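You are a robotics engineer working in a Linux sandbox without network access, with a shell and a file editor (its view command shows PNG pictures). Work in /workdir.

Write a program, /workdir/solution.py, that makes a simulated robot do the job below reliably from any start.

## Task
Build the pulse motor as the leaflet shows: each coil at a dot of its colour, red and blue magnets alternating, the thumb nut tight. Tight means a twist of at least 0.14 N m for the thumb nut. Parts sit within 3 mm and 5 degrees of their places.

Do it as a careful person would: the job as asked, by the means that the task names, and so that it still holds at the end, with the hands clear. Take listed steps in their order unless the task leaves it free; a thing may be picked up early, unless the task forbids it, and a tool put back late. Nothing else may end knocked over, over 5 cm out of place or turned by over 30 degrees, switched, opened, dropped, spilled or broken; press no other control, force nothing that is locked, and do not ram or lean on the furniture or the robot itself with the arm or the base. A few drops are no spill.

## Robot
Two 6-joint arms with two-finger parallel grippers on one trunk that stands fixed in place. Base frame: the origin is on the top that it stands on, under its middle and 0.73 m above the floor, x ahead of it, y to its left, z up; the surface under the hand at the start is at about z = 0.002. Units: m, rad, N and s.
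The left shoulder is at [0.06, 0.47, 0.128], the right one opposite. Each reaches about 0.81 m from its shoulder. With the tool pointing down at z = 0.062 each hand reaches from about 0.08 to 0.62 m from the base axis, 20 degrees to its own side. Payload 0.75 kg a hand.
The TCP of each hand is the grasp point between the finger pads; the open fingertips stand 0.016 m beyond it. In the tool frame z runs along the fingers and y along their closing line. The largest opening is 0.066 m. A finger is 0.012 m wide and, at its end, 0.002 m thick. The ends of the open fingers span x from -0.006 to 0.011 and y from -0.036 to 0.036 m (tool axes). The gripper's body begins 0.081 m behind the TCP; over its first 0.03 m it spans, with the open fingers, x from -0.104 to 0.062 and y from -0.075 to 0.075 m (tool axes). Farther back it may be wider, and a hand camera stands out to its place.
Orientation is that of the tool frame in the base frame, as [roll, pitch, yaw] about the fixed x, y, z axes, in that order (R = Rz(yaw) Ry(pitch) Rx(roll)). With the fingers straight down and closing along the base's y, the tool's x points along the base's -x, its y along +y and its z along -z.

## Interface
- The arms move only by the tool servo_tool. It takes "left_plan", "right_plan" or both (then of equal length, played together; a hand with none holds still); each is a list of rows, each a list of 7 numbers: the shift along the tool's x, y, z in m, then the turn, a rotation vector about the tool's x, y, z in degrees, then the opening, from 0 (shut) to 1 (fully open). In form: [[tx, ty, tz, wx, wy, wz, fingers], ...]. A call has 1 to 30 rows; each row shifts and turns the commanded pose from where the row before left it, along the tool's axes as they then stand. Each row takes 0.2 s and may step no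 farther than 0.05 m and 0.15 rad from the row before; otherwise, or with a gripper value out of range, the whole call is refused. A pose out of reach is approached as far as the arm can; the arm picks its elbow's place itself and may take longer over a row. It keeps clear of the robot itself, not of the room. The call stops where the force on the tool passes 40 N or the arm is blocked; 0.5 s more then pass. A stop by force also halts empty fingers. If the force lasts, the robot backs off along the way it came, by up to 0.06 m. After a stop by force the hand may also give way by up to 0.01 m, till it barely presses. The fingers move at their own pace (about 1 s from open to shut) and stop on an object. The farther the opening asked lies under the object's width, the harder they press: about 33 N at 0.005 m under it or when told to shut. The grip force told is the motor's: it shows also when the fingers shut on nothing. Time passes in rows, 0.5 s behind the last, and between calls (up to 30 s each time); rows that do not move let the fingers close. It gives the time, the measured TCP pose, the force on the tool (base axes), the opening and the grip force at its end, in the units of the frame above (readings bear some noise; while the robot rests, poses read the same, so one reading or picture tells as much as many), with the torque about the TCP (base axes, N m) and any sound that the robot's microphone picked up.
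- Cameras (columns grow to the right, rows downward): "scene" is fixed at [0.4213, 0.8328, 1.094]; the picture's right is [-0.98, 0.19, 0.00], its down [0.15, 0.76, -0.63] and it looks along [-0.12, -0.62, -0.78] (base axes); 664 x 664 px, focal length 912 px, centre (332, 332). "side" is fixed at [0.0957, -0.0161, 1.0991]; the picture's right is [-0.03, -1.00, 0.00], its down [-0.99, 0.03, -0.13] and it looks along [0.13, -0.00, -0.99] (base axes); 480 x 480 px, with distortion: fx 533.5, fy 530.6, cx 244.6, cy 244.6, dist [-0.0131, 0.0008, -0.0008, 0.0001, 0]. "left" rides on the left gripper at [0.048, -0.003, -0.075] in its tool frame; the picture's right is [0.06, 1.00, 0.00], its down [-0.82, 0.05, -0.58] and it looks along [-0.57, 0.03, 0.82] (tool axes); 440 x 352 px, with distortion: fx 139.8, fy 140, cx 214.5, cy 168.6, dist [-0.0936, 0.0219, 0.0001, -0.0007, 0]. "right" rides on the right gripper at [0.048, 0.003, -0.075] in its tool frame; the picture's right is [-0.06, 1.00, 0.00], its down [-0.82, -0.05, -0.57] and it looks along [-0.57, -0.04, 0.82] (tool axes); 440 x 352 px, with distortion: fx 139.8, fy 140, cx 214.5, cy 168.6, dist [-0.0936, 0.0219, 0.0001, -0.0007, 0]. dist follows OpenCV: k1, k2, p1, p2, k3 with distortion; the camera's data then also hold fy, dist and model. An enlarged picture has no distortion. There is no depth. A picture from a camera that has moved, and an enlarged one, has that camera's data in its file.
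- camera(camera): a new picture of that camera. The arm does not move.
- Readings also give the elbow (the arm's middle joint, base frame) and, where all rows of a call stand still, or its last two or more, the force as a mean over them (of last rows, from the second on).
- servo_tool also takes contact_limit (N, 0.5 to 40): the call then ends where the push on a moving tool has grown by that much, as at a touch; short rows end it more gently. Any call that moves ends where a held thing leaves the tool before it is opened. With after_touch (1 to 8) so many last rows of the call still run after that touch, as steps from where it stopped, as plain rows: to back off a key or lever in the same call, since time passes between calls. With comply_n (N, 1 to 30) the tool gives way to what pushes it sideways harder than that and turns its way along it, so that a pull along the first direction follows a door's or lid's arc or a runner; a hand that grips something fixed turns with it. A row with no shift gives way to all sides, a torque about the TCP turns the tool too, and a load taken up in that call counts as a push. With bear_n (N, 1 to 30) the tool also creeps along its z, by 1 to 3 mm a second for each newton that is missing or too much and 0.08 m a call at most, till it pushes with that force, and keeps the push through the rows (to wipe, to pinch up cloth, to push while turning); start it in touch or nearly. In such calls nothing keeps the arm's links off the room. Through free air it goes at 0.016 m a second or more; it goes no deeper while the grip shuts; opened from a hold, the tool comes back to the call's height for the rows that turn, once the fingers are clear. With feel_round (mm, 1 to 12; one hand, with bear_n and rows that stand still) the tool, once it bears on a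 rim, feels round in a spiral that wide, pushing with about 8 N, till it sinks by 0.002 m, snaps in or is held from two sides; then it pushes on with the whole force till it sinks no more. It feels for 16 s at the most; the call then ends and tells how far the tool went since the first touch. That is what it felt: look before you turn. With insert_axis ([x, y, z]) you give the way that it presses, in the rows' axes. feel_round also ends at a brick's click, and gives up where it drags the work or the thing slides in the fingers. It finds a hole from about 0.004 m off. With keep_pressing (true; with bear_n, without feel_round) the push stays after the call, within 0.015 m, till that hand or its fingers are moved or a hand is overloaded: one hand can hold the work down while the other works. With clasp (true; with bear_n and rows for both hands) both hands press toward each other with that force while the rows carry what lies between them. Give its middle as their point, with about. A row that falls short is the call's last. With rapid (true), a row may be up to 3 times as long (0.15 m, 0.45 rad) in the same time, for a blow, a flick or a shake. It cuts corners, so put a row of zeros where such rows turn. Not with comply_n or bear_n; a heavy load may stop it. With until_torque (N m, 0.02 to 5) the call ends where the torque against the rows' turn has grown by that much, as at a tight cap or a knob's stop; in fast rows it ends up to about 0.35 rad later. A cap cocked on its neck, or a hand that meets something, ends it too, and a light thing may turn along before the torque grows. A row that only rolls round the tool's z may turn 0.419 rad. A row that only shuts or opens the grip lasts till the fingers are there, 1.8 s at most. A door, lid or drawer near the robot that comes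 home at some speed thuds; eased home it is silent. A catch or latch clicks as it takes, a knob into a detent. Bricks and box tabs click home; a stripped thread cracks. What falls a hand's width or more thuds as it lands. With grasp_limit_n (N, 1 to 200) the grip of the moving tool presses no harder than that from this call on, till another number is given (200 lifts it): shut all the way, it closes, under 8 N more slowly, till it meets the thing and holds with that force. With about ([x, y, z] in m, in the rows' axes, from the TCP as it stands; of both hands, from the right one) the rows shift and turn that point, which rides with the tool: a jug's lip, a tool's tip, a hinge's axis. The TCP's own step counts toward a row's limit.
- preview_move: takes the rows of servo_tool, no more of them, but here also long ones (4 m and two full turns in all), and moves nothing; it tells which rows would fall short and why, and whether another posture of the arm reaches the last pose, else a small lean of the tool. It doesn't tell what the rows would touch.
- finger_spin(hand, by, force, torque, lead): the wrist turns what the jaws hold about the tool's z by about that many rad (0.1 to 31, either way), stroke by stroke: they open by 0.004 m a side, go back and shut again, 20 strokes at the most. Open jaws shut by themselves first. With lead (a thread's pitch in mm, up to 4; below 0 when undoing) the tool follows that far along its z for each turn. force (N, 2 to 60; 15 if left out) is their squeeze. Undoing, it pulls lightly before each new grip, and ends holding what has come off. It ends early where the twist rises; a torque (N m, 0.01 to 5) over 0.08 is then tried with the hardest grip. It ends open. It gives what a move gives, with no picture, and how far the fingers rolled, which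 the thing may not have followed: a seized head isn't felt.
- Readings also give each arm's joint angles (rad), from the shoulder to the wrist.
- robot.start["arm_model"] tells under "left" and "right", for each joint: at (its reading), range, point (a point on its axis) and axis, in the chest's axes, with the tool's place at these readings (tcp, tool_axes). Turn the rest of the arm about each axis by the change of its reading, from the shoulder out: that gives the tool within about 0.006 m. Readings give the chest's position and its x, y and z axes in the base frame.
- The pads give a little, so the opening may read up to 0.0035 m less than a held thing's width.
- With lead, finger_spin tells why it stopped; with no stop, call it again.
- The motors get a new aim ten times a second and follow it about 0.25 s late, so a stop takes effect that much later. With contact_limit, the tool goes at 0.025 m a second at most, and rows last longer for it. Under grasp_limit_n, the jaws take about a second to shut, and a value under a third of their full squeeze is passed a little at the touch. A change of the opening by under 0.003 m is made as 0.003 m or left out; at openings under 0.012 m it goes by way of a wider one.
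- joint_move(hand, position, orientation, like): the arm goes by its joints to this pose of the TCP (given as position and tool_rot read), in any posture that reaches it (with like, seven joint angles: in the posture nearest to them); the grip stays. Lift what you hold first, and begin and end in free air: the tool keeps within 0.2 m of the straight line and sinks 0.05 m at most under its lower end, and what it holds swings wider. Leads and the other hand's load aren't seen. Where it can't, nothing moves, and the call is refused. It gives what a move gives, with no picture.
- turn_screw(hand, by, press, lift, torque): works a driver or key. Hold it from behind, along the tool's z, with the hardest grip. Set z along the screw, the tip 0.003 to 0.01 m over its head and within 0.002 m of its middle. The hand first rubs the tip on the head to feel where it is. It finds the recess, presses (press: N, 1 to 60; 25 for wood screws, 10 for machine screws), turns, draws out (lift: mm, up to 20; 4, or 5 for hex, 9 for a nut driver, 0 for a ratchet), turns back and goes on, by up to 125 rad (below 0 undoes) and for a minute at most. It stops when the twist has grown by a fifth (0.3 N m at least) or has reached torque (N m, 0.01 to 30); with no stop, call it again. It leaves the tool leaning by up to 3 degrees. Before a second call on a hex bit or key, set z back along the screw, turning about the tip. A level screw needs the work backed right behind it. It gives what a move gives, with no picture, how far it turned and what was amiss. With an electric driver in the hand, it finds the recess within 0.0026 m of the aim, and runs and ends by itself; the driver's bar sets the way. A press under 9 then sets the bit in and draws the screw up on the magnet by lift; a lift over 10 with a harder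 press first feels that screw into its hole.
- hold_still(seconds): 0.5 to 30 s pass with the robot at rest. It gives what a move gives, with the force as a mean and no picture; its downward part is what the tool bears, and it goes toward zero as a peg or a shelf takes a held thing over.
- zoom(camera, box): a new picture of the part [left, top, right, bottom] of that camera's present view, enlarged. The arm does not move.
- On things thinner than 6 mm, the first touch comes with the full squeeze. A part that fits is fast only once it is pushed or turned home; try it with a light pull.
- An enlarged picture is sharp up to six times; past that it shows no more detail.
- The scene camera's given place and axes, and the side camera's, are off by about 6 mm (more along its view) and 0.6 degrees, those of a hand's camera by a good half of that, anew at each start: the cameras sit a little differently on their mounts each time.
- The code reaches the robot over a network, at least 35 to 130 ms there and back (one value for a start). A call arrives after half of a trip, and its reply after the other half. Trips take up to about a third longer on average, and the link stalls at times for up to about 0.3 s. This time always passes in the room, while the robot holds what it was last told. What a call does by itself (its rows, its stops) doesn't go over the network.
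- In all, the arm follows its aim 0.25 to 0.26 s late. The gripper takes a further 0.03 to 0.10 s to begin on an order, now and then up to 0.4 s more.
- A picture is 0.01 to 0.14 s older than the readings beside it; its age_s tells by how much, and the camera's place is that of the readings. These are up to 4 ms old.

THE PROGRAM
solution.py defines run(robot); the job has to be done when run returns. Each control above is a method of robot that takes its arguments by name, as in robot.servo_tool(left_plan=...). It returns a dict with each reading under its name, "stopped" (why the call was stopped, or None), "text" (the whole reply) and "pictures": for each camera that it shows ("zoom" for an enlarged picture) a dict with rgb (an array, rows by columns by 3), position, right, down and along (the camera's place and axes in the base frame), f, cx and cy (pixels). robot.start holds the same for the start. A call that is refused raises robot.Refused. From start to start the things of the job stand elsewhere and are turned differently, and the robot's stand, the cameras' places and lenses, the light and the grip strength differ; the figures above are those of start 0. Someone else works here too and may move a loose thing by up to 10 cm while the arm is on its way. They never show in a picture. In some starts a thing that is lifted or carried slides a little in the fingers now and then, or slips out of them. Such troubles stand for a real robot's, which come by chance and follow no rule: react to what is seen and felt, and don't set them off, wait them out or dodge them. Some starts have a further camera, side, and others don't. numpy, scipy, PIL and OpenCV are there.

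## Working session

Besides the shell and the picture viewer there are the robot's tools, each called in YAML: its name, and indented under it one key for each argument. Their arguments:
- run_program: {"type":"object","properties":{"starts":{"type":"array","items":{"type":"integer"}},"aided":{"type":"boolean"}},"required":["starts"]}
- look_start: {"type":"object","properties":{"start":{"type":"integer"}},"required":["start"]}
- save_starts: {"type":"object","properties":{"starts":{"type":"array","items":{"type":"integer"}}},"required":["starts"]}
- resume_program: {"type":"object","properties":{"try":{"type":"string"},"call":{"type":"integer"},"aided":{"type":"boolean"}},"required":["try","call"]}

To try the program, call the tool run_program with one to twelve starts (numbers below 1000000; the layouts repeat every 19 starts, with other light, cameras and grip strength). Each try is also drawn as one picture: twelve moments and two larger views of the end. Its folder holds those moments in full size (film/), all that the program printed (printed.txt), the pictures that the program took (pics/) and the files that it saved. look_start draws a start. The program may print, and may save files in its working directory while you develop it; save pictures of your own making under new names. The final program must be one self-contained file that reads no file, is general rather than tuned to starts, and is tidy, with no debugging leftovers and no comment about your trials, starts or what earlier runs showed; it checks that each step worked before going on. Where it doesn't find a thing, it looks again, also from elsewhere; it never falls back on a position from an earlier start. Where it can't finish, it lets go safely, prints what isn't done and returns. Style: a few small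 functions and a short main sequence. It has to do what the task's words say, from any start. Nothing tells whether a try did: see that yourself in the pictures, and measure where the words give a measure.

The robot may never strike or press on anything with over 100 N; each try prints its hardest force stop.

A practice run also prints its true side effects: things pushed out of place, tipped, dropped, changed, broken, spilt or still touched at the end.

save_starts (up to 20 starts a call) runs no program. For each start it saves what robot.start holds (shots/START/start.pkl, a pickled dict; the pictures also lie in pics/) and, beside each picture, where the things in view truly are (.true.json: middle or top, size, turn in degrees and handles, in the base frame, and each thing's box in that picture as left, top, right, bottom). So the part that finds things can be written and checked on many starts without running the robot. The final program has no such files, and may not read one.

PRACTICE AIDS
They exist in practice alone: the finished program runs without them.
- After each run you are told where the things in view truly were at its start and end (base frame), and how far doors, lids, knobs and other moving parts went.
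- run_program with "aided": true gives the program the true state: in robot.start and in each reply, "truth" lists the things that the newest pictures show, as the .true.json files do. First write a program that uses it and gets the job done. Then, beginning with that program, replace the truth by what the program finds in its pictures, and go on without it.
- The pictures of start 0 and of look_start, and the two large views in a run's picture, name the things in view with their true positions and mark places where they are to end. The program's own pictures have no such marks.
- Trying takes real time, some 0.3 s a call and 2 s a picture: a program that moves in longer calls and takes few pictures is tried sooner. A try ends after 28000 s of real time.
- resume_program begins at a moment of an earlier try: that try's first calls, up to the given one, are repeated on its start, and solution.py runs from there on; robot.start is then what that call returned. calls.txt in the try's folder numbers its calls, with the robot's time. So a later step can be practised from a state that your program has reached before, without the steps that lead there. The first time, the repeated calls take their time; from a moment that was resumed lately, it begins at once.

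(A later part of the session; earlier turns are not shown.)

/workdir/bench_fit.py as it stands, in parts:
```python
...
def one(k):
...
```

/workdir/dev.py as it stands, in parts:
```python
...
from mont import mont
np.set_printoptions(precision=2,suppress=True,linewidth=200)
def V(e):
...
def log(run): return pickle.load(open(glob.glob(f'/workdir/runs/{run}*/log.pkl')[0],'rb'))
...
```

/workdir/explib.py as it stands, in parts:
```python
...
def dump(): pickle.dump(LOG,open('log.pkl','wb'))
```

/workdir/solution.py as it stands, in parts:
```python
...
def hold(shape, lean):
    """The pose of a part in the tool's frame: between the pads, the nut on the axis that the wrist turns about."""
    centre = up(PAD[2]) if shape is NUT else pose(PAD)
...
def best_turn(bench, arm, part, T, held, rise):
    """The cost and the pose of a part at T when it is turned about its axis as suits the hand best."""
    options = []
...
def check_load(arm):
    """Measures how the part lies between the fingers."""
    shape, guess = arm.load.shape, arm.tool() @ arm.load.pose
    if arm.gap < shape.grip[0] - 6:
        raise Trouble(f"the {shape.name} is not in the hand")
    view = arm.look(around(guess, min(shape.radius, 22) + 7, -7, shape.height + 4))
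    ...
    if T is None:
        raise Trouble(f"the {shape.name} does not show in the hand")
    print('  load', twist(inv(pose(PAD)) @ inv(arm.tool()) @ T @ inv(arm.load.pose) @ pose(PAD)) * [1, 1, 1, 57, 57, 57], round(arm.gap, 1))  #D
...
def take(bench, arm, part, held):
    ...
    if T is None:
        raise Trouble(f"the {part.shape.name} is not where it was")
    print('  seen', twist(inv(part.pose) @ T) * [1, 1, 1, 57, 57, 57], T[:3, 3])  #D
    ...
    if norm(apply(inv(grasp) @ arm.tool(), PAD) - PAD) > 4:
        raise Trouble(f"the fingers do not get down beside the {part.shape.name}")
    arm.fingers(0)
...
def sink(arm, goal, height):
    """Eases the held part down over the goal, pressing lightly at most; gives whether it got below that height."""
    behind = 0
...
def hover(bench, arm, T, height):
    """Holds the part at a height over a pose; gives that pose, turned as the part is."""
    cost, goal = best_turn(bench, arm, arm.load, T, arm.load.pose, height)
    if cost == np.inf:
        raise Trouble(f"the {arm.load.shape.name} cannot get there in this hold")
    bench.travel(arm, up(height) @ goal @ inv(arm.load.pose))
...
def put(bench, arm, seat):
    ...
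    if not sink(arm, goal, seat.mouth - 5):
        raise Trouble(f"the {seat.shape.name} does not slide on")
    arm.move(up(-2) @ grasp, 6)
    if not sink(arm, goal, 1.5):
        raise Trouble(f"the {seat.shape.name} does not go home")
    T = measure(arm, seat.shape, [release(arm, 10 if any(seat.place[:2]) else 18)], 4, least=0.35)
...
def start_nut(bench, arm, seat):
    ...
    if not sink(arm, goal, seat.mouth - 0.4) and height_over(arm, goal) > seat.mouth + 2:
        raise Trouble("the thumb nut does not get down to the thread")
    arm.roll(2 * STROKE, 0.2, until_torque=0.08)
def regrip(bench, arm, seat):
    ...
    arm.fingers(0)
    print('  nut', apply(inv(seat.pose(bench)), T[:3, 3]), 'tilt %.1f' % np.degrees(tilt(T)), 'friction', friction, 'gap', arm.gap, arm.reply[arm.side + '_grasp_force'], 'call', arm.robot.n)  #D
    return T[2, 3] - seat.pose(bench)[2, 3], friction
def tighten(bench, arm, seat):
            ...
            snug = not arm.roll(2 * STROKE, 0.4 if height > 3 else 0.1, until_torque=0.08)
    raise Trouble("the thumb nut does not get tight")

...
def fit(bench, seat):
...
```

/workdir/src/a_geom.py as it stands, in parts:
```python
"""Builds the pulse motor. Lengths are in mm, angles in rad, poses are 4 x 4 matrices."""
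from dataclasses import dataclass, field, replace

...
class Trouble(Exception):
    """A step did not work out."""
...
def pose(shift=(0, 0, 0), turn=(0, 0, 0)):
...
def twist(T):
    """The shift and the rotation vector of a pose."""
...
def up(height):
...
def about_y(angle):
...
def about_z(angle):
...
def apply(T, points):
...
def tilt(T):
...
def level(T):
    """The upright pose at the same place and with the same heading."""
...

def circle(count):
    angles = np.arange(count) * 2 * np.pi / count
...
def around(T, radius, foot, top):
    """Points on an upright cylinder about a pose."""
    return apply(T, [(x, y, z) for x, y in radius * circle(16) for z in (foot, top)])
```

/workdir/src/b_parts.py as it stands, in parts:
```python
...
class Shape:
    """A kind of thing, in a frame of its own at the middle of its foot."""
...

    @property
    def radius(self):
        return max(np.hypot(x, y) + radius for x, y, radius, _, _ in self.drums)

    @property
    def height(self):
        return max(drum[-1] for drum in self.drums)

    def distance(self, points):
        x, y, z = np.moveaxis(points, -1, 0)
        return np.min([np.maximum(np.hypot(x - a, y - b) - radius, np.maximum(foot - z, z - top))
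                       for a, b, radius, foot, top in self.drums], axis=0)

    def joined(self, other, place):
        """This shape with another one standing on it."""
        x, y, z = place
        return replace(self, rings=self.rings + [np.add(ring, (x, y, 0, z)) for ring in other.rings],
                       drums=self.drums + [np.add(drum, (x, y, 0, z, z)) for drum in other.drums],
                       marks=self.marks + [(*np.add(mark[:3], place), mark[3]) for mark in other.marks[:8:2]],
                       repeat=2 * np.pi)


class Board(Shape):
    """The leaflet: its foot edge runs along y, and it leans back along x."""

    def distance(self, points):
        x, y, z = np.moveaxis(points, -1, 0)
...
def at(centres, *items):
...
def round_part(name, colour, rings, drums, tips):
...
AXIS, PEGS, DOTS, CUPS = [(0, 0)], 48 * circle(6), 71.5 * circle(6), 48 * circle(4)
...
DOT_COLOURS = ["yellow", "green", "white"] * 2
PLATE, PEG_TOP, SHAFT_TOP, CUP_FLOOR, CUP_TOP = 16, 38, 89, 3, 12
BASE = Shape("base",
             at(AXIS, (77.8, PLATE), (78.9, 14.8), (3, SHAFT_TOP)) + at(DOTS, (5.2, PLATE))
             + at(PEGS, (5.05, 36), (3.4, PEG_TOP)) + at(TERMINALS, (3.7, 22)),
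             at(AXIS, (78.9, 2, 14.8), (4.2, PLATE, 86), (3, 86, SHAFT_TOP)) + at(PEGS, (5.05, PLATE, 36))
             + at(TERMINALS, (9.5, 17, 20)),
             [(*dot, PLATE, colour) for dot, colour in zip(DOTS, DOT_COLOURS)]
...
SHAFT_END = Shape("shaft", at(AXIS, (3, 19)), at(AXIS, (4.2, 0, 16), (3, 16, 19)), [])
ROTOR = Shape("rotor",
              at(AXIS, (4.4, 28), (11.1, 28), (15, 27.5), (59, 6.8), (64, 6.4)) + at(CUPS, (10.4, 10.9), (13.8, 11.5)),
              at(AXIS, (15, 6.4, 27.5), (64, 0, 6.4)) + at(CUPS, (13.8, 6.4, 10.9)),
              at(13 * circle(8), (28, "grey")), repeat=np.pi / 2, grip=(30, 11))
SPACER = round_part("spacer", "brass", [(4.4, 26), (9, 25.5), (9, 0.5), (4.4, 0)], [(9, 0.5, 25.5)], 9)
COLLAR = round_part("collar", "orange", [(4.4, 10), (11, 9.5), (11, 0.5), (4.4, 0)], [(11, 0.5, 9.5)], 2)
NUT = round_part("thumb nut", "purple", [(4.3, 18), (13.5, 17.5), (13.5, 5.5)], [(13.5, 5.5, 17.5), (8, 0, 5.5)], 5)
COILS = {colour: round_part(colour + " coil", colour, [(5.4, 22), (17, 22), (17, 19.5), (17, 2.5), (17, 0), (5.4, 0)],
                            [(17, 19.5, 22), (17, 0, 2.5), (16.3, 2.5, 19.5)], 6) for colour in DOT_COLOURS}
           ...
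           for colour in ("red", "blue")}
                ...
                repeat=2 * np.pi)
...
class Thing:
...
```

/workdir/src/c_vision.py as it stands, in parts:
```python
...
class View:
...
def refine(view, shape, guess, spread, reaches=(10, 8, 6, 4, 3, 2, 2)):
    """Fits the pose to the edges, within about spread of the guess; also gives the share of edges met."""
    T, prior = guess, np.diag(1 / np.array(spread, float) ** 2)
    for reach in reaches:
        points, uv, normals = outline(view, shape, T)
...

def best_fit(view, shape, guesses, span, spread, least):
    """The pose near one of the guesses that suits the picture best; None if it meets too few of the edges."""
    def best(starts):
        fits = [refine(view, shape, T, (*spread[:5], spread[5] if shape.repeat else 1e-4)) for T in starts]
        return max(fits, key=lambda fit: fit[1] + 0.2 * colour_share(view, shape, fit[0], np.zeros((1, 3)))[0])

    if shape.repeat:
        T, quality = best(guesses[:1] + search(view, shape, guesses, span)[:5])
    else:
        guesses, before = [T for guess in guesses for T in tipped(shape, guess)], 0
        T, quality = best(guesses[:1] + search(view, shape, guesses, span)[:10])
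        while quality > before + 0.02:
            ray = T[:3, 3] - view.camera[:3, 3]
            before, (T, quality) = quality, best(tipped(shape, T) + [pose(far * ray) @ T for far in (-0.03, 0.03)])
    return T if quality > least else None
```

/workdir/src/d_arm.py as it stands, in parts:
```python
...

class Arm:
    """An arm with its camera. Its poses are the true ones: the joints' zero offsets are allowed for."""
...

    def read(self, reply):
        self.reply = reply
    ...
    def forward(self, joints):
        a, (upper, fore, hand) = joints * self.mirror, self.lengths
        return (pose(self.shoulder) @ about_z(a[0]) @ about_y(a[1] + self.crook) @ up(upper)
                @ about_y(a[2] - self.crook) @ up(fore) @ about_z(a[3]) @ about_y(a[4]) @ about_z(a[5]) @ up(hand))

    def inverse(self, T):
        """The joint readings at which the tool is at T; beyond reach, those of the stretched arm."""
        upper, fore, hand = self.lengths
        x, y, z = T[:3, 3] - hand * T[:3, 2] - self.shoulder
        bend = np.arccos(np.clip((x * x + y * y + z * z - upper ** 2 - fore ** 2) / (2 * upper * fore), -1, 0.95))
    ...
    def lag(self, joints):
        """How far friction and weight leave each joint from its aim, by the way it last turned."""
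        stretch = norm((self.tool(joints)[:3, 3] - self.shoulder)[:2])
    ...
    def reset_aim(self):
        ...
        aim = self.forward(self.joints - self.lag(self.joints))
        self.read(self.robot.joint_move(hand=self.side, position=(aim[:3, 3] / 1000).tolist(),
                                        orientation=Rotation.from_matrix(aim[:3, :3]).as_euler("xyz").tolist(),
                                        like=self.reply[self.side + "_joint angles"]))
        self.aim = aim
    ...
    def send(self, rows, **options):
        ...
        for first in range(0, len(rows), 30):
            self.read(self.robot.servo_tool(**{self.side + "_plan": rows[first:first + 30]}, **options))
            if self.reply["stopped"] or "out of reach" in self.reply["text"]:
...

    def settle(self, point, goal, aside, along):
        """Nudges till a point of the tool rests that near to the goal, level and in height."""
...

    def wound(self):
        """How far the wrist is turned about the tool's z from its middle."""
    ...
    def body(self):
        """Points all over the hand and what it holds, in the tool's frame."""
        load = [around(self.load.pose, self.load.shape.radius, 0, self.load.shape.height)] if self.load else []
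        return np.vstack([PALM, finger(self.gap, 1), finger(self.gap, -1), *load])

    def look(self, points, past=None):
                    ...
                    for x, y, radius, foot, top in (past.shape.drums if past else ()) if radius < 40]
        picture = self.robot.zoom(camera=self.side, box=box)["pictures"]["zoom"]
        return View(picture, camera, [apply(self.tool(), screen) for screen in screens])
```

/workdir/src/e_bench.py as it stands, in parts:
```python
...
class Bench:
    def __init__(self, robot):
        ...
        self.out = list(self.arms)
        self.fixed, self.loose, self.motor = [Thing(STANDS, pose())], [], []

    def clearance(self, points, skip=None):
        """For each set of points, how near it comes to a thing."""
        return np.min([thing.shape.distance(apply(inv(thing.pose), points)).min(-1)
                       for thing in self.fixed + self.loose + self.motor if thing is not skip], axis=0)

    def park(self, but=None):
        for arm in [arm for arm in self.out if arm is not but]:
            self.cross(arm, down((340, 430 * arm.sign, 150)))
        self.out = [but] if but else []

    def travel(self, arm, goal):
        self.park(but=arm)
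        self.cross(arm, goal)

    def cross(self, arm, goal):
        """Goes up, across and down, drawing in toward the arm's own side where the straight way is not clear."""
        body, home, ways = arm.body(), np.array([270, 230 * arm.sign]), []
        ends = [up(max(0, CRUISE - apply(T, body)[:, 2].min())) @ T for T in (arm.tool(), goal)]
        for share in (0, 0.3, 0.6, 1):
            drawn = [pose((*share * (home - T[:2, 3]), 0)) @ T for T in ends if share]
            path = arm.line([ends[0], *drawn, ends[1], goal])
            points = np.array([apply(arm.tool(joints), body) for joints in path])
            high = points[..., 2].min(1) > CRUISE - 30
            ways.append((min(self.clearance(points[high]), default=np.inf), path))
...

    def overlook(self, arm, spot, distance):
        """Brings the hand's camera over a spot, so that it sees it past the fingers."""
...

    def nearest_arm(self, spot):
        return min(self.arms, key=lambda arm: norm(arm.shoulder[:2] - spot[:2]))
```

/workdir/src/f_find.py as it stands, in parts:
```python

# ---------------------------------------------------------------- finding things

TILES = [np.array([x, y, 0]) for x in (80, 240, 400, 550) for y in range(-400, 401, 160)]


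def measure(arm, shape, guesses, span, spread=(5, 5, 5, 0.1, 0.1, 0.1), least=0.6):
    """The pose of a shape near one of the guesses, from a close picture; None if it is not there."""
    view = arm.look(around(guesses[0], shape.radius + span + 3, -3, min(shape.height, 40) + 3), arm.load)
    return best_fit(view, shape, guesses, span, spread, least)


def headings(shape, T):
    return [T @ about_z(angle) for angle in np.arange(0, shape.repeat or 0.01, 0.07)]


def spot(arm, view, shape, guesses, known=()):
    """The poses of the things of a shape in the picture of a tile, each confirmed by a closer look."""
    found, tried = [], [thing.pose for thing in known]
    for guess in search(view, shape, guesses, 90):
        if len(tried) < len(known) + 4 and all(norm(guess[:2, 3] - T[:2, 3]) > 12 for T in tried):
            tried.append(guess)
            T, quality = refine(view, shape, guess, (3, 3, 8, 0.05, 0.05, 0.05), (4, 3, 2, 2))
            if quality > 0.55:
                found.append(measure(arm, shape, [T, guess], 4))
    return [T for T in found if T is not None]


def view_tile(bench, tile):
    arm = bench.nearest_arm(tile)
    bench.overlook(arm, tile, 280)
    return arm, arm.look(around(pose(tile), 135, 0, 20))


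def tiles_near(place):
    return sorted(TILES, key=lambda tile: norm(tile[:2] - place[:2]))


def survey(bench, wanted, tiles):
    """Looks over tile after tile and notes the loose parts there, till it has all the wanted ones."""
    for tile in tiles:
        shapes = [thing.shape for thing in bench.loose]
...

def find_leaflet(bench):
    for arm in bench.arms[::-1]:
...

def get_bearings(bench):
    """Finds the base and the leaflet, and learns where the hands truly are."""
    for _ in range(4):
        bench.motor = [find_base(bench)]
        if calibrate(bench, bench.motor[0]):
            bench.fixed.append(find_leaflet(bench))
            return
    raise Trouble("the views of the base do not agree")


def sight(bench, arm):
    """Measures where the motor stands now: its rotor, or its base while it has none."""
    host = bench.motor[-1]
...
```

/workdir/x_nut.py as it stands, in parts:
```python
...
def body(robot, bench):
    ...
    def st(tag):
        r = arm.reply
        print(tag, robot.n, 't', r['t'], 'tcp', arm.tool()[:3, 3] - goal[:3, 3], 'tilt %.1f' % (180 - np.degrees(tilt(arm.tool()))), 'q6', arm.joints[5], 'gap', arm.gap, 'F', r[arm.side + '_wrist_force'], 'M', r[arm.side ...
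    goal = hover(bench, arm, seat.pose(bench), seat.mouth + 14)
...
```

```bash
cd /workdir
python3 - <<'EOF'
p='src/a_geom.py';s=open(p).read()
s=s.replace('''def circle(count):''','''def steadied(T, slope):
    """A measured pose, taken as upright if it slopes less than that."""
    return level(T) if tilt(T) < slope else T


def circle(count):''')
s=s.replace("Points on an upright cylinder about a pose.","Points on a cylinder about a pose's z.")
open(p,'w').write(s)

p='src/b_parts.py';s=open(p).read()
s=s.replace('''    def joined(self, other, place):''','''    def resting(self, place, slope=0.0, heading=0.0):
        """Its pose when it rests on a place with its axis sloping that far from the vertical."""
        lift = self.radius * np.sin(slope) + self.height / 2 * np.cos(slope)
        return pose(place) @ up(lift) @ about_z(heading) @ about_y(slope) @ up(-self.height / 2)

    def joined(self, other, place):''')
s=s.replace('''NUT = round_part("thumb nut", "purple", [(4.3, 18), (13.5, 17.5), (13.5, 5.5)], [(13.5, 5.5, 17.5), (8, 0, 5.5)], 5)''','''NUT = round_part("thumb nut", "purple", [(4.3, 18), (13.5, 17.5), (13.5, 5.5), (8, 0), (4.3, 0)],
                 [(13.5, 5.5, 17.5), (8, 0, 5.5)], 5)''')
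s=s.rstrip('\n')+'''

    @property
    def middle(self):
        return apply(self.pose, (0, 0, self.shape.height / 2))

    @property
    def hull(self):
        return around(self.pose, self.shape.radius, 0, self.shape.height)


@dataclass(eq=False)
class Seat:
    """Where a part belongs on the base or rotor, and how high above that it meets its peg, cup or shaft."""
    shape: Shape
    place: tuple
    mouth: float


SEATS = [Seat(SPACER, (0, 0, PLATE), SHAFT_TOP - PLATE),
         *[Seat(COILS[colour], (*peg, PLATE), PEG_TOP - PLATE) for peg, colour in zip(PEGS, DOT_COLOURS)],
         Seat(ROTOR, (0, 0, PLATE + 26), SHAFT_TOP - PLATE - 26),
         *[Seat(MAGNETS["red"], (*cup, CUP_FLOOR), CUP_TOP - CUP_FLOOR) for cup in CUPS[0::2]],
         *[Seat(MAGNETS["blue"], (*cup, CUP_FLOOR), CUP_TOP - CUP_FLOOR) for cup in CUPS[1::2]],
         Seat(COLLAR, (0, 0, 28), 19), Seat(NUT, (0, 0, 38), 9)]
'''
open(p,'w').write(s)

p='src/c_vision.py';s=open(p).read()
a=s.index('def best_fit')
s=s[:a]+'''def best_fit(view, shape, guesses, span, spread, least):
    """The pose near the guesses, the first by choice, that suits the picture best; None if it meets too few edges."""
    def merit(fit):
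        turn = norm(twist(inv(guesses[0]) @ fit[0])[3:])
        return fit[1] + 0.2 * colour_share(view, shape, fit[0], np.zeros((1, 3)))[0] - 0.02 * turn

    def best(starts):
        return max([refine(view, shape, start, spread) for start in starts], key=merit)

    if shape.repeat:
        T, quality = best(guesses[:1] + search(view, shape, guesses, span)[:5])
    else:
        starts = search(view, shape, [T for guess in guesses for T in tipped(shape, guess)], span)
        before, (T, quality) = 0, best(guesses[:1] + starts[:10])
        while quality > before + 0.02:
            ray = T[:3, 3] - view.camera[:3, 3]
            before, (T, quality) = quality, best(tipped(shape, T) + [pose(far * ray) @ T for far in (-0.03, 0.03)])
    view.note(shape, guesses[0], T, quality)  #D
    return T if quality > least else None
'''
s=s.replace('''    T, prior = guess, np.diag(1 / np.array(spread, float) ** 2)
''','''    T, prior = guess, np.diag(1 / np.array([*spread[:5], spread[5] if shape.repeat else 1e-4]) ** 2)
''')
open(p,'w').write(s)

p='src/d_arm.py';s=open(p).read()
s=s.replace('''    def read(self, reply):''','''    def call(self, control, **arguments):
        try:
            return getattr(self.robot, control)(**arguments)
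        except self.robot.Refused as refusal:
            self.aim = None
            raise Trouble(f"{control} was refused: {refusal}") from refusal

    def read(self, reply):''')
s=s.replace('''        self.read(self.robot.joint_move(hand=self.side, position=(aim[:3, 3] / 1000).tolist(),
                                        orientation=Rotation.from_matrix(aim[:3, :3]).as_euler("xyz").tolist(),
                                        like=self.reply[self.side + "_joint angles"]))''','''        self.read(self.call("joint_move", hand=self.side, position=(aim[:3, 3] / 1000).tolist(),
                            orientation=Rotation.from_matrix(aim[:3, :3]).as_euler("xyz").tolist(),
                            like=self.reply[self.side + "_joint angles"]))''')
s=s.replace('''self.read(self.robot.servo_tool(**{self.side''','''self.read(self.call("servo_tool", **{self.side''')
s=s.replace('''self.robot.zoom(camera=self.side, box=box)''','''self.call("zoom", camera=self.side, box=box)''')
s=s.replace('''        load = [around(self.load.pose, self.load.shape.radius, 0, self.load.shape.height)] if self.load else []
        return np.vstack([PALM, finger(self.gap, 1), finger(self.gap, -1), *load])''','''        return np.vstack([hand(self.gap), self.load.hull]) if self.load else hand(self.gap)''')
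s=s.replace('''class Arm:''','''def hand(opening):
    return np.vstack([PALM, finger(opening, 1), finger(opening, -1)])


class Arm:''')
s=s.replace("a, (upper, fore, hand) =","a, (upper, fore, last) =").replace("about_z(a[5]) @ up(hand))","about_z(a[5]) @ up(last))").replace("upper, fore, hand = self.lengths","upper, fore, last = self.lengths").replace("T[:3, 3] - hand * T[:3, 2]","T[:3, 3] - last * T[:3, 2]")
a=s.index("    def settle(");b=s.index("    def wound(")
s=s[:a]+'''    def settle(self, point, goal):
        """Nudges till a point of the tool rests about a millimetre from the goal; gives how far off it ends."""
        for _ in range(10):
            miss = apply(self.tool(), point) - goal
            high_enough = -1.3 < miss[2] < (1.3 if self.reply[self.side + "_wrist_force"][2] < 7 else np.inf)
            if norm(miss[:2]) < 1.2 and high_enough:
                break
            self.nudge(point, goal + (0, 0, miss[2] * high_enough))
        return norm(apply(self.tool(), point) - goal)

'''.replace('high_enough','height_suits')+s[b:]
open(p,'w').write(s)

p='src/e_bench.py';s=open(p).read()
s=s.replace('''        self.fixed, self.loose, self.motor = [Thing(STANDS, pose())], [], []
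''','''        self.fixed, self.loose, self.motor = [Thing(STANDS, pose())], [], []
        self.to_do, self.done = list(SEATS), []

    def seat_pose(self, seat):
        return level(self.motor[-1].pose @ pose(seat.place))

    def parts(self, shape):
        return [thing for thing in self.loose if thing.shape is shape]

    def lacks(self, shape):
        return len(self.parts(shape)) < sum(seat.shape is shape for seat in self.to_do)

    def fitted(self, shape):
        return [Thing(shape, host.pose @ pose(seat.place)) for host, seat in self.done if seat.shape is shape]

    def tick_off(self, part):
        """Counts a part that sits on the next seat as a piece of the motor from now on."""
        seat, host = self.to_do.pop(0), self.motor[-1]
        self.loose.remove(part)
        self.done.append((host, seat))
        if part.shape is ROTOR:
            self.motor.append(Thing(ROTOR.joined(SHAFT_END, (0, 0, 28)), part.pose))
        else:
            host.shape = host.shape.joined(part.shape, seat.place)
''')
a=s.index("    def overlook(");b=s.index("    def nearest_arm(")
s=s[:a]+'''    def overlook(self, arm, spot, distance, axis=(0, 0, 1)):
        """Brings the hand's camera to where it sees a spot past the fingers, as nearly along the axis as it can."""
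        poses = [down(spot, heading, lean) @ pose((distance / 13 - 48, 0, 75 - distance))
                 for lean in (0, -0.25, -0.5, 0.5) for heading in TURNS[::2]]
        room = self.clearance(np.array([apply(T, arm.body()) for T in poses]))
        costs = [np.arccos(0.9999 * abs(T[:3, 2] @ axis)) + 0.1 * abs(arm.inverse(T) - arm.joints)[5]
                 + 5 * max(0, 0.05 - arm.leeway(T)) + max(0, 20 - gap) for T, gap in zip(poses, room)]
        self.travel(arm, poses[np.argmin(costs)])

'''+s[b:]
open(p,'w').write(s)

p='src/f_find.py';s=open(p).read()
a=s.index("def find_leaflet");b=s.index("def get_bearings")
s='''

# ---------------------------------------------------------------- finding things

COLUMNS = (550, 400, 240, 80)
TILES = [np.array([x, y, 0]) for i, y in enumerate((-80, -240, -400, 80, 240, 400)) for x in COLUMNS[::(-1) ** i]]
USUAL_SPREAD = (5, 5, 5, 0.1, 0.1, 0.1)


def picture_of(arm, shape, T, margin):
    return arm.look(around(T, shape.radius + margin, -margin, min(shape.height, 40) + margin), arm.load)


def measure(arm, shape, guesses, span, spread=USUAL_SPREAD, least=0.6):
    """The pose of a shape near one of the guesses, from a close picture; None if it is not there."""
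    return best_fit(picture_of(arm, shape, guesses[0], span + 3), shape, guesses, span, spread, least)


def heights(T):
    return [up(z) @ T for z in (0, -4, 4)]


def headings(shape, T):
    return [T @ about_z(angle) for angle in np.arange(0, shape.repeat or 0.01, 0.07)]


def attitudes(shape, place):
    """The poses in which a part that has fallen may rest on a place."""
    slopes = [(0.25, 8)] if shape is ROTOR else [(0.5, 7), (1.05, 11), (np.pi / 2, 11)]
    return [pose(place)] + [shape.resting(place, slope, 2 * np.pi * i / count)
                            for slope, count in slopes for i in range(count)]


def spot(arm, view, shape, guesses, known=()):
    """The things of a shape in the picture of a tile, besides the known ones, each confirmed by a closer look."""
    found, tried, eye = [], [thing.middle for thing in known], view.camera[:3, 3]
    for guess in search(view, shape, guesses, 90):
        middle = Thing(shape, guess).middle
        if len(tried) == len(known) + 4:
            break
        if all(norm(np.cross(other - eye, middle - eye)) > 12 * norm(middle - eye) for other in tried):
            tried.append(middle)
            T, quality = refine(view, shape, guess, (3, 3, 8, *[0.05 + 0.1 * tilt(guess)] * 3), (4, 3, 2, 2))
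            T = measure(arm, shape, [T, guess], 4, least=0.65) if quality > 0.55 else None
            if T is not None and all(norm(Thing(shape, T).middle - other.middle) > 9 for other in [*known, *found]):
                found.append(Thing(shape, steadied(T, 0.03 if shape.repeat else 0.2)))
    return found


def view_tile(bench, tile):
    arm = bench.nearest_arm(tile)
    bench.overlook(arm, tile, 280)
    return arm, arm.look(around(pose(tile), 135, 0, 20))


def tiles_near(place, tiles=TILES):
    return sorted(tiles, key=lambda tile: norm(tile[:2] - place[:2]))


def survey(bench, shapes, tiles, fallen=False):
    """Looks over tile after tile and notes the loose parts there, till none of these shapes is lacking."""
    def by_motor(place):
        return norm(place[:2] - bench.motor[0].pose[:2, 3]) < 110

    for tile in tiles:
        lacking = [shape for shape in dict.fromkeys(shapes) if bench.lacks(shape)]
        if lacking and bench.clearance(around(pose(tile), 90, 0, 0)[:, None]).max() > 0:
            arm, view = view_tile(bench, tile)
            places = [tile + (0, 0, z) for z in ((1, 18, 44, 70, 88) if fallen and by_motor(tile) else (1,))]
            for shape in lacking:
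                poses = [T for place in places for T in (attitudes(shape, place) if fallen else [pose(place)])]
                guesses = [guess for T in poses for guess in headings(shape, T)]
                for part in spot(arm, view, shape, guesses, bench.loose + bench.fitted(shape)):
                    print('  found', shape.name, part.middle, 'tilt %.0f' % np.degrees(tilt(part.pose)), 'low %.1f' % part.hull[:, 2].min())  #D
                    if -10 < part.hull[:, 2].min() < (100 if fallen and by_motor(part.middle) else 14):
                        bench.loose.append(part)


def tell_ends(bench, part):
    """Looks at an end of a magnet or of the nut, and notes which is its top: the one with the letter, or the wide one."""
    arm, shape = bench.nearest_arm(part.middle), part.shape
    bench.overlook(arm, part.middle, 190, part.pose[:3, 2])
    view = picture_of(arm, shape, part.pose, 9)
    flip = pose((0, 0, sum(shape.drums[0][3:])), (0, np.pi, 0))
    ways = [best_fit(view, shape, heights(T), 6, USUAL_SPREAD, -1) for T in (part.pose, part.pose @ flip)]
    if shape is NUT:
        facing = sorted(ways, key=lambda T: T[:3, 2] @ (view.camera[:3, 3] - part.middle))
        foot_on, top_on = (refine(view, shape, T, USUAL_SPREAD)[1] for T in facing)
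        print('  nut ends', foot_on, top_on)  #D
        part.pose = facing[int(top_on > foot_on + 0.07)]
    else:
        facing = sorted(ways, key=lambda T: T[:3, 2] @ (view.camera[:3, 3] - part.middle))
        end = apply(facing[1], at(np.vstack([radius * circle(12) for radius in (1, 2.5, 4)]), (24,)))
        plain = sample(view.has(shape.marks[0][3]), view.pixels(end)[None]).mean()
        print('  magnet end plain', plain)  #D
        part.pose = facing[int(plain < 0.85)]


def hunt(bench, shape):
    """Looks for parts that have gone astray, outward from where the hand is, on the motor too."""
    place, known = bench.out[0].tool()[:3, 3] * (1, 1, 0), list(bench.loose)
    sight(bench, bench.out[0])
    survey(bench, [shape], tiles_near(place, [place, bench.motor[0].pose[:3, 3] * (1, 1, 0), *TILES]), fallen=True)
    for part in bench.loose:
        if part not in known and shape in (NUT, *MAGNETS.values()):
            tell_ends(bench, part)
            print('  ends', part.pose[:3, 2])  #D


def find_base(bench):
    for tile in tiles_near(np.mean(TILES, axis=0)):
        arm, view = view_tile(bench, tile)
        guesses = [T for z in (0, -10, 10) for T in headings(BASE, pose(tile) @ up(z))]
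        for base in spot(arm, view, BASE, guesses):
            return base
    raise Trouble("the base is nowhere to be seen")


'''+s[a:b]+'''def get_bearings(bench):
    """Finds the base, learns from it where the hands truly are, then finds the leaflet and the parts."""
    bench.motor = [find_base(bench)]
    if not calibrate(bench, bench.motor[0]):
        raise Trouble("the views of the base do not agree")
    bench.fixed[1:] = [find_leaflet(bench)]
    survey(bench, [seat.shape for seat in SEATS], TILES)
    for t in bench.fixed[1:] + bench.motor: print('FOUND', t.shape.name, t.pose[:3, 3], np.degrees(twist(t.pose)[3:]).round())  #D
    return True


'''+s[s.index("def sight"):]
s=s.replace("found.append(Thing(shape, steadied(T, 0.03 if shape.repeat else 0.2)))","found.append(Thing(shape, T if shape.repeat else steadied(T, 0.2)))")
s=s.replace('''def picture_of(arm, shape, T, margin):
    return arm.look(around(T, shape.radius + margin, -margin, min(shape.height, 40) + margin), arm.load)''','''def picture_of(arm, shape, T, margin):
    ends = 3 + margin * np.sin(tilt(T))
    return arm.look(around(T, shape.radius + margin, -ends, min(shape.height, 40) + ends), arm.load)''')
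open(p,'w').write(s)
EOF
cat > src/g_hands.py <<'EOF'


# ---------------------------------------------------------------- choosing holds

LEANS = [0, -0.2, 0.2, -0.4, 0.4, -0.6, 0.6, -0.75, 0.75, -0.9, 0.9]


@dataclass
class Plan:
    """A part's way in one hand: to a stop on the table, or without one to its seat."""
    cost: float = np.inf
    part: Thing = None
    arm: Arm = None
    held: np.ndarray = None
    stop: np.ndarray = None

    def __lt__(self, other):
        return self.cost < other.cost


def hold(shape, lean, tips):
    """The pose of a part in the tool's frame: between the pads, the nut on the axis that the wrist turns about."""
    centre = up(PAD[2]) if shape is NUT else pose(PAD)
    return centre @ about_y(np.pi - lean) @ up(-tips - 6 * abs(np.sin(lean)) - PAD[2] * abs(np.cos(lean)))


def best_turn(bench, arm, part, T, held, rise):
    """The cost and the pose of a part at T when it is turned about its axis as suits the hand best."""
    options = []
    for turned in (T @ about_z(angle) for angle in TURNS):
        tool = turned @ inv(held)
        if abs(tool[2, 1]) < 0.2 and apply(tool, PALM)[:, 2].min() > 10:
            leeway = min(arm.leeway(tool), arm.leeway(up(rise) @ tool))
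            cost = 4 * max(0, 0.2 - leeway) + 0.05 * abs(arm.inverse(tool) - arm.joints)[5] + abs(tool[2, 1])
            options += [(cost, turned, tool)] * int(leeway > 0)
    if not options:
        return np.inf, T
    points = hand(part.shape.grip[0] + 10)
    room = bench.clearance(np.array([apply(tool, points) for _, _, tool in options]), part)
    costs = [option[0] for option in options] + np.where(room > 0, 5 / (1 + np.clip(room, 0, 12)), np.inf)
    return costs.min(), options[costs.argmin()][1]


def plan_move(bench, part, start, goal, rise, holds):
    """The cheapest plan that brings a part from one pose to another in one of these holds."""
    best = Plan()
    for held in holds:
        for arm in bench.arms:
            cost = 3 * (np.pi - tilt(held)) + 0.1 * (arm not in bench.out)
            for T, height in ((start, 35), (goal, rise)):
                if cost < best.cost:
                    cost += best_turn(bench, arm, part, T, held, height)[0]
            best = min(best, Plan(cost, part, arm, held))
    return best


def plan_fit(bench, part, start, seat):
    holds = [hold(part.shape, lean, part.shape.grip[1]) for lean in ([0] if part.shape is NUT else LEANS)]
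    return plan_move(bench, part, start, bench.seat_pose(seat), seat.mouth + 14, holds)


def plan_stop(bench, part, start, stop):
    leans = LEANS if tilt(stop) < 1 else [side * lean for lean in (1.2, 1.57, 2, 2.35) for side in (1, -1)]
    holds = [hold(part.shape, lean, min(part.shape.grip[1], 4)) for lean in leans]
    return replace(plan_move(bench, part, start, stop, 35, holds), stop=stop)


def free_places(bench, part):
    """Places on the table with room for the part and the fingers, those that both hands reach best first."""
    grid = np.mgrid[120:481:30, -240:241:30, 1:2].reshape(3, -1).T
    grid = grid[bench.clearance(grid[:, None] + (0, 0, 10), part) > part.shape.radius + 22]
    return tiles_near(np.array([200, 0]), grid)


def plan_relay(bench, part, seat):
    """For a part that no hand can bring to its seat in one go: a plan to stand it, or else lay it, on the table."""
    plans, places = [Plan()], free_places(bench, part)
    stops = [(pose(place), None) for place in places[:30]]
    stops += [(part.shape.resting(place, np.pi / 2, heading), pose(place))
              for place in places[:30:3] for heading in TURNS[::6]]
    for stop, upright in stops:
        plan = plan_stop(bench, part, part.pose, stop) if len(plans) < 5 else Plan()
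        if plan.arm:
            rest = plan_fit(bench, part, stop, seat) if upright is None else plan_stop(bench, part, stop, upright)
            plans += [replace(plan, cost=plan.cost + rest.cost + 5 * tilt(stop))] if rest.arm else []
    return min(plans)


# ---------------------------------------------------------------- taking and placing parts

def holds_on(arm):
    return arm.load is not None and arm.gap > arm.load.shape.grip[0] - 6


def check_load(arm):
    """Measures how the part lies between the fingers."""
    shape, guess = arm.load.shape, arm.tool() @ arm.load.pose
    if not holds_on(arm):
        raise Trouble(f"the {shape.name} is not in the hand")
    view = arm.look(around(guess, min(shape.radius, 22) + 7, -9, shape.height + 4))
    guesses = [arm.tool() @ pose(PAD) @ pose((0, 0, slide), (0, swing, 0)) @ inv(pose(PAD)) @ arm.load.pose
               for slide in (0, -4, 4, 8) for swing in ((0, -0.1, 0.1, -0.2, 0.2) if shape is ROTOR else (0, -0.3, 0.3))]
    T = best_fit(view, shape, guesses, 6, (3, 3, 3, 0.1, 0.1, 0.1), 0.55)
    if T is None:
        raise Trouble(f"the {shape.name} does not show in the hand")
    print('  load', twist(inv(pose(PAD)) @ inv(arm.tool()) @ T @ inv(arm.load.pose) @ pose(PAD)) * [1, 1, 1, 57, 57, 57], round(arm.gap, 1))  #D
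    arm.load.pose = inv(arm.tool()) @ T


def reach(bench, arm, part, held):
    """Looks at a part from close above and brings the open fingers down beside it; gives its pose."""
    held = held @ inv(best_turn(bench, arm, part, part.pose, held, 35)[1]) @ part.pose
    arm.opening = part.shape.grip[0] + 12
    bench.travel(arm, up(38 - part.shape.grip[1]) @ part.pose @ inv(held))
    bench.loose.remove(part)
    T = measure(arm, part.shape, heights(part.pose), 9)
    if T is None or tilt(inv(part.pose) @ T) > 0.35:
        raise Trouble(f"the {part.shape.name} is not where it was")
    print('  seen', twist(inv(part.pose) @ T) * [1, 1, 1, 57, 57, 57], T[:3, 3])  #D
    part.pose = steadied(T, 0.04)
    grasp = part.pose @ inv(held)
    grasp = up(max(0, part.hull[:, 2].min() + 2 - apply(grasp, hand(arm.opening))[:, 2].min())) @ grasp
    arm.move(up(1.5) @ grasp, 8)
    if arm.settle(PAD, apply(grasp, PAD)) > 4:
        raise Trouble(f"the fingers do not get down beside the {part.shape.name}")
    print('  at', apply(inv(grasp) @ arm.tool(), PAD) - PAD)  #D
    return grasp


def take(bench, plan):
    arm, grasp = plan.arm, reach(bench, plan.arm, plan.part, plan.held)
    arm.fingers(0)
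    arm.load = Thing(plan.part.shape, inv(grasp) @ plan.part.pose)
    arm.move(up(15) @ grasp, 8)
    check_load(arm)


def height_over(arm, goal):
    return (arm.tool() @ arm.load.pose - goal)[2, 3]


def sink(arm, goal, height):
    """Eases the held part down over the goal, pressing lightly at most; gives whether it got below that height."""
    behind = 0
    while height_over(arm, goal) > height and behind < 9:
        before = height_over(arm, goal)
        arm.nudge(arm.load.pose[:3, 3], goal[:3, 3] + (0, 0, before - 3))
        behind = max(0, behind + 2.4 - (before - height_over(arm, goal)))
        print('   sink', apply(arm.tool(), arm.load.pose[:3, 3]) - goal[:3, 3], arm.reply[arm.side + '_wrist_force'])  #D
    return height_over(arm, goal) <= height


def hover(bench, arm, T, height):
    """Holds the part at a height over a pose; gives that pose, turned as the part is."""
    cost, goal = best_turn(bench, arm, arm.load, T, arm.load.pose, height)
    if cost == np.inf:
        raise Trouble(f"the {arm.load.shape.name} cannot get there in this hold")
    bench.travel(arm, up(height) @ goal @ inv(arm.load.pose))
    return goal


def release(bench, arm, part, room):
    """Opens the hand by that much, draws it up and notes where the part then is."""
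    grasp, arm.load = arm.tool(), None
    arm.fingers(part.shape.grip[0] + room)
    arm.move(up(35) @ grasp, 12)
    T = measure(arm, part.shape, heights(part.pose), 6, least=0.5)
    if T is None:
        raise Trouble(f"the {part.shape.name} has not stayed where it was put")
    print('  placed', twist(inv(part.pose) @ T) * [1, 1, 1, 57, 57, 57], 'tilt %.1f' % np.degrees(tilt(T)))  #D
    part.pose = steadied(T, 0.04)
    bench.loose.append(part)


def carried(arm):
    return Thing(arm.load.shape, arm.tool() @ arm.load.pose)


def set_down(bench, arm, stop):
    goal = hover(bench, arm, stop, 25)
    with suppress(Trouble):
        check_load(arm)
    arm.move(up(3) @ goal @ inv(arm.load.pose), 6)
    sink(arm, goal, -4)
    release(bench, arm, carried(arm), 14)


def present(bench, arm, seat):
    """Holds the part just over the mouth of its seat; gives the pose in which it is to end."""
    sight(bench, arm)
    goal, host = hover(bench, arm, bench.seat_pose(seat), seat.mouth + 14), bench.motor[-1]
    if seat.shape is NUT:
        back = -STROKE - arm.wound()
        arm.roll(back)
        goal = goal @ about_z(-back)
    T = measure(arm, host.shape, [host.pose], 4, least=0.35)
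    print('  again', None if T is None else twist(inv(host.pose) @ T) * [1, 1, 1, 57, 57, 57], None if T is None else apply(T, seat.place) - goal[:3, 3])  #D
    if T is None or norm((apply(T, seat.place) - goal[:3, 3])[:2]) > 4:
        raise Trouble(f"the {host.shape.name} has moved")
    check_load(arm)
    arm.move(up(seat.mouth + 3) @ goal @ inv(arm.load.pose), 3)
    return goal


def put(bench, arm, seat):
    """Slides the held part home and lets go of it."""
    goal = present(bench, arm, seat)
    if not sink(arm, goal, seat.mouth - 5):
        raise Trouble(f"the {seat.shape.name} does not slide on")
    arm.move(up(-2) @ goal @ inv(arm.load.pose), 6)
    if not sink(arm, goal, 1.5) and height_over(arm, goal) > 4:
        raise Trouble(f"the {seat.shape.name} does not go home")
    release(bench, arm, carried(arm), 10 if any(seat.place[:2]) else 18)


# ---------------------------------------------------------------- the thumb nut

STROKE, SNUG, TIGHT, WELL_TIGHT = 2.85, 0.08, 0.16, 0.22  # half a stroke of the wrist; twists in N m


def start_nut(bench, arm, seat):
    """Sets the held nut on the shaft, gives it a first turn and lets go of it."""
    goal = present(bench, arm, seat)
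    arm.settle(arm.load.pose[:3, 3], apply(goal, (0, 0, seat.mouth + 3)))
    if not sink(arm, goal, seat.mouth - 0.5) and height_over(arm, goal) > seat.mouth + 3:
        raise Trouble("the thumb nut does not get down to the thread")
    nut, arm.load = carried(arm), None
    arm.roll(2 * STROKE, 0.2, until_torque=SNUG)
    arm.move(arm.tool())
    release(bench, arm, nut, 14)


def regrip(arm, nut, held):
    """Winds the open hand back and shuts it on the nut; gives the torque that the wrist's own friction showed."""
    arm.fingers(NUT.grip[0] + 14)
    arm.roll(-STROKE - 0.05 - arm.wound())
    nut.pose = measure(arm, NUT, heights(level(nut.pose)), 6)
    if nut.pose is None:
        raise Trouble("the thumb nut is not where it was")
    grasp = level(arm.tool() @ held)
    grasp[:3, 3] = nut.pose[:3, 3]
    arm.move(grasp @ inv(held))
    arm.settle(held[:3, 3], nut.pose[:3, 3])
    arm.roll(0.05)
    friction = arm.torque
    arm.fingers(0)
    return friction


def tighten(bench, nut, seat):
    """Runs the nut down stroke by stroke, slowly near the collar, then twists it tight in small steps."""
    plan, frictions, snug = plan_fit(bench, nut, level(nut.pose), seat), [], False
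    if not plan.arm:
        raise Trouble("no hand can get at the thumb nut")
    arm = plan.arm
    reach(bench, arm, nut, plan.held)
    for _ in range(12):
        frictions.append(regrip(arm, nut, plan.held))
        height, twists = (nut.pose - bench.seat_pose(seat))[2, 3], [0]
        print('  nut', apply(inv(bench.seat_pose(seat)), nut.pose[:3, 3]), 'tilt %.1f' % np.degrees(tilt(nut.pose)), 'friction', frictions[-1], 'gap %.1f' % arm.gap, arm.reply[arm.side + '_grasp_force'], 'call', arm.robot.n)  #D
        while snug and height < 3.5 and len(twists) < 9 and twists[-1] < WELL_TIGHT:
            arm.roll(0.05)
            twists.append(arm.torque - np.mean(frictions))
            print('  twist %.2f' % twists[-1])  #D
        if max(twists) > TIGHT:
            return release(bench, arm, nut, 14)
        snug = not arm.roll(STROKE - arm.wound(), 0.4 if height > 4.5 else 0.1, until_torque=SNUG)
    raise Trouble("the thumb nut does not get tight")
EOF
cat > src/h_main.py <<'EOF'


# ---------------------------------------------------------------- the job

def sits(bench, part, seat):
    """Whether a part is on its seat; the nut may be anywhere along the thread."""
    x, y, z = (part.pose - bench.seat_pose(seat))[:3, 3]
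    print('  sits', np.array([x, y, z])) if np.hypot(x, y) < 20 else None  #D
    return np.hypot(x, y) < 6 and -5 < z < (14 if part.shape is NUT else 4) and tilt(part.pose) < 0.2


def advance(bench):
    """Takes one step toward filling the next seat; gives whether it is filled."""
    seat, arm = bench.to_do[0], next((arm for arm in bench.arms if arm.load), None)
    if arm is None:
        if bench.lacks(seat.shape):
            hunt(bench, seat.shape)
        for part in bench.parts(seat.shape):
            if sits(bench, part, seat):
                if seat.shape is NUT:
                    tighten(bench, part, seat)
                bench.tick_off(part)
                save_state(bench, bench.arms[0].robot, 's%d' % len(bench.done))  #D
                return True
        arm = fetch(bench, seat)
    if arm.load:
        (start_nut if seat.shape is NUT else put)(bench, arm, seat)
    return False


def fetch(bench, seat):
    """Takes a part for the seat, and sets it down again if it needs another hold; gives the arm used."""
    parts = bench.parts(seat.shape)
    plan = min([plan_fit(bench, part, part.pose, seat) for part in parts], default=Plan())
    if plan.cost > 7:
        plan = min([plan] + [plan_relay(bench, part, seat) for part in parts])
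    if not plan.arm:
        bench.loose = [thing for thing in bench.loose if thing not in parts]
        raise Trouble(f"no {seat.shape.name} is to be seen where a hand can get at it")
    print(seat.shape.name, 'cost %.1f' % plan.cost, plan.arm.side, 'lean %.0f' % (180 - np.degrees(tilt(plan.held))), None if plan.stop is None else plan.stop[:3, 2:].T.ravel(), 'call', plan.arm.robot.n)  #D
    take(bench, plan)
    if plan.stop is not None:
        set_down(bench, plan.arm, plan.stop)
    return plan.arm


def recover(bench, let_go):
    """After a mishap: lifts the hands clear and, if asked to let go, stands what they still hold on the table."""
    for arm in bench.out:
        arm.fingers(arm.opening)
        if not holds_on(arm):
            arm.load = None
            arm.fingers(arm.opening or arm.gap + 14)
        arm.move(up(max(0, CRUISE - apply(arm.tool(), arm.body())[:, 2].min())) @ arm.tool(), 12)
        if arm.load and let_go:
            stops = [pose(place) for place in free_places(bench, arm.load)[:60]]
            set_down(bench, arm, min(stops, key=lambda T: best_turn(bench, arm, arm.load, T, arm.load.pose, 25)[0]))


def persist(bench, step):
    """Repeats a step till it is done, recovering from mishaps on the way; gives whether it got done."""
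    mishaps, upset = 0, False
    for _ in range(20):
        try:
            if upset:
                recover(bench, let_go=mishaps % 3 == 0)
            upset = False
            if step(bench):
                return True
        except Trouble as trouble:
            print(f"Mishap: {trouble}.")
            print('   at call', bench.arms[0].robot.n); bench.arms[0].robot.camera(camera='scene'); save_state(bench, bench.arms[0].robot, 't%d' % bench.arms[0].robot.n)  #D
            mishaps, upset = mishaps + 1, True
            if mishaps == 8:
                break
    return False


def withdraw(bench):
    recover(bench, let_go=True)
    bench.park()
    return True


def run(robot):
    bench = Bench(robot)
    going = persist(bench, get_bearings)
    save_state(bench, robot, 's0')  #D
    while going and bench.to_do:
        going = persist(bench, advance)
    persist(bench, withdraw)
    print(f"Not done: {', '.join(seat.shape.name for seat in bench.to_do)}." if bench.to_do else "The motor is built.")
EOF
sed -i 's/^from dataclasses import/from contextlib import suppress\nfrom dataclasses import/' src/a_geom.py
cat > hooks.py <<'EOF'

# ======== development hooks
import pickle, time, traceback, io, builtins
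from PIL import Image
np.set_printoptions(precision=2, suppress=True, linewidth=200)
LOG = []
TEXT = io.StringIO()
def print(*a, **k):
    builtins.print(*a, file=TEXT)
    if str(a[0]).startswith(('Mishap', 'Not done', 'The motor', 'Traceback', 'calls')): builtins.print(*[str(x)[-400:] for x in a])
_View = View.__init__
def _vinit(self, picture, camera, screens=()):
    _View(self, picture, camera, screens)
    b = io.BytesIO(); Image.fromarray(picture['rgb']).save(b, 'PNG', compress_level=3)
    self.entry = dict(png=b.getvalue(), f=picture['f'], cx=picture['cx'], cy=picture['cy'], camera=camera, screens=screens, fits=[])
    self.number = len(LOG); LOG.append(self.entry)
View.__init__ = _vinit
def _note(view, shape, guess, T, q):
    view.entry['fits'].append((dict(vars(shape)), guess, T, q))
    print('   [pic %d %s q %.2f c %.2f]' % (view.number, shape.name, q, colour_share(view, shape, T, np.zeros((1, 3)))[0]))
View.note = _note
class Spy:
    def __init__(s, robot): s._r = robot; s.n = 0; s.last = robot.start; s.real = 0
    def __getattr__(s, name):
        f = getattr(s._r, name)
        if name in ('start', 'Refused'): return f
        def g(**k):
            t = time.time(); r = f(**k); s.n += 1; s.real += time.time() - t
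            if 't' in r: s.last = r
            if r.get('truth'): s.truth = r['truth']
            text = [l for l in r['text'].split('\n') if l and not l.startswith(('left', 'right', 'chest', 't:'))]
            if name not in ('zoom', 'camera') and text: print('   <%d %s %s>' % (s.n, name, ' | '.join(text)[:600]))
            F = max([norm(r.get(side + '_wrist_force', [0])) for side in ('left', 'right')])
            if F > 25: print('   FORCE', s.n, r['left_wrist_force'], r['right_wrist_force'])
            return r
        return g
def dev_run(robot, main):
    spy = Spy(robot); t = time.time()
    try: main(spy)
    except Exception: print(traceback.format_exc())
    finally:
        print('calls', spy.n, 'pics', len(LOG), 'sim t', spy.last.get('t'), 'real', round(time.time() - t), 'in calls', round(spy.real))
        pickle.dump(LOG, open('log.pkl', 'wb')); open('log.txt', 'w').write(TEXT.getvalue())

def save_state(bench, robot, name):
    print('STATE', name, robot.n, robot.last.get('t'))
    A = [{k: (v if k != 'load' or v is None else (v.shape.name, v.pose)) for k, v in vars(a).items() if k not in ('robot', 'reply')} for a in bench.arms]
    for a, x in zip(bench.arms, A): x['reply'] = {k: v for k, v in a.reply.items() if k != 'pictures'}; x['lens'] = dict(a.lens, rgb=np.zeros(a.lens['rgb'].shape[:2] + (0,)))
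    f = lambda L: [(dict(vars(t.shape)), t.pose) for t in L]
    pickle.dump((A, f(bench.fixed), f(bench.loose), f(bench.motor), [a.side for a in bench.out], len(bench.done)), open(name + '.pkl', 'wb'))
def load_state(robot, data, done=None):
    A, fixed, loose, motor, out, *n = pickle.loads(data); done = n[0] if n else done
    N = {s.name: s for s in [seat.shape for seat in SEATS] + [LEAFLET, STANDS]}
    bench = Bench.__new__(Bench); bench.arms = []
    for x in A:
        a = Arm.__new__(Arm); vars(a).update(x); a.robot = robot
        if a.load: a.load = Thing(N[a.load[0]], a.load[1])
        bench.arms.append(a)
    bench.fixed, bench.loose = [[Thing(N[d['name']], T) for d, T in L] for L in (fixed, loose)]
    bench.motor = [Thing(Shape(**d), T) for d, T in motor]; bench.out = [a for a in bench.arms if a.side in out]
    if done is None: done = 14 - len(bench.loose)
    bench.to_do = SEATS[done:]; bench.done = [(bench.motor[i > 7], SEATS[i]) for i in range(done)]
    return bench
_run = run
def run(robot): dev_run(robot, _run)
EOF
sed -i "s/^np.set_printoptions/View.note=lambda v,s,g,T,q:setattr(v,'q',q)\nnp.set_printoptions/" dev.py
./build.sh dev
```

```text
(no output)
```

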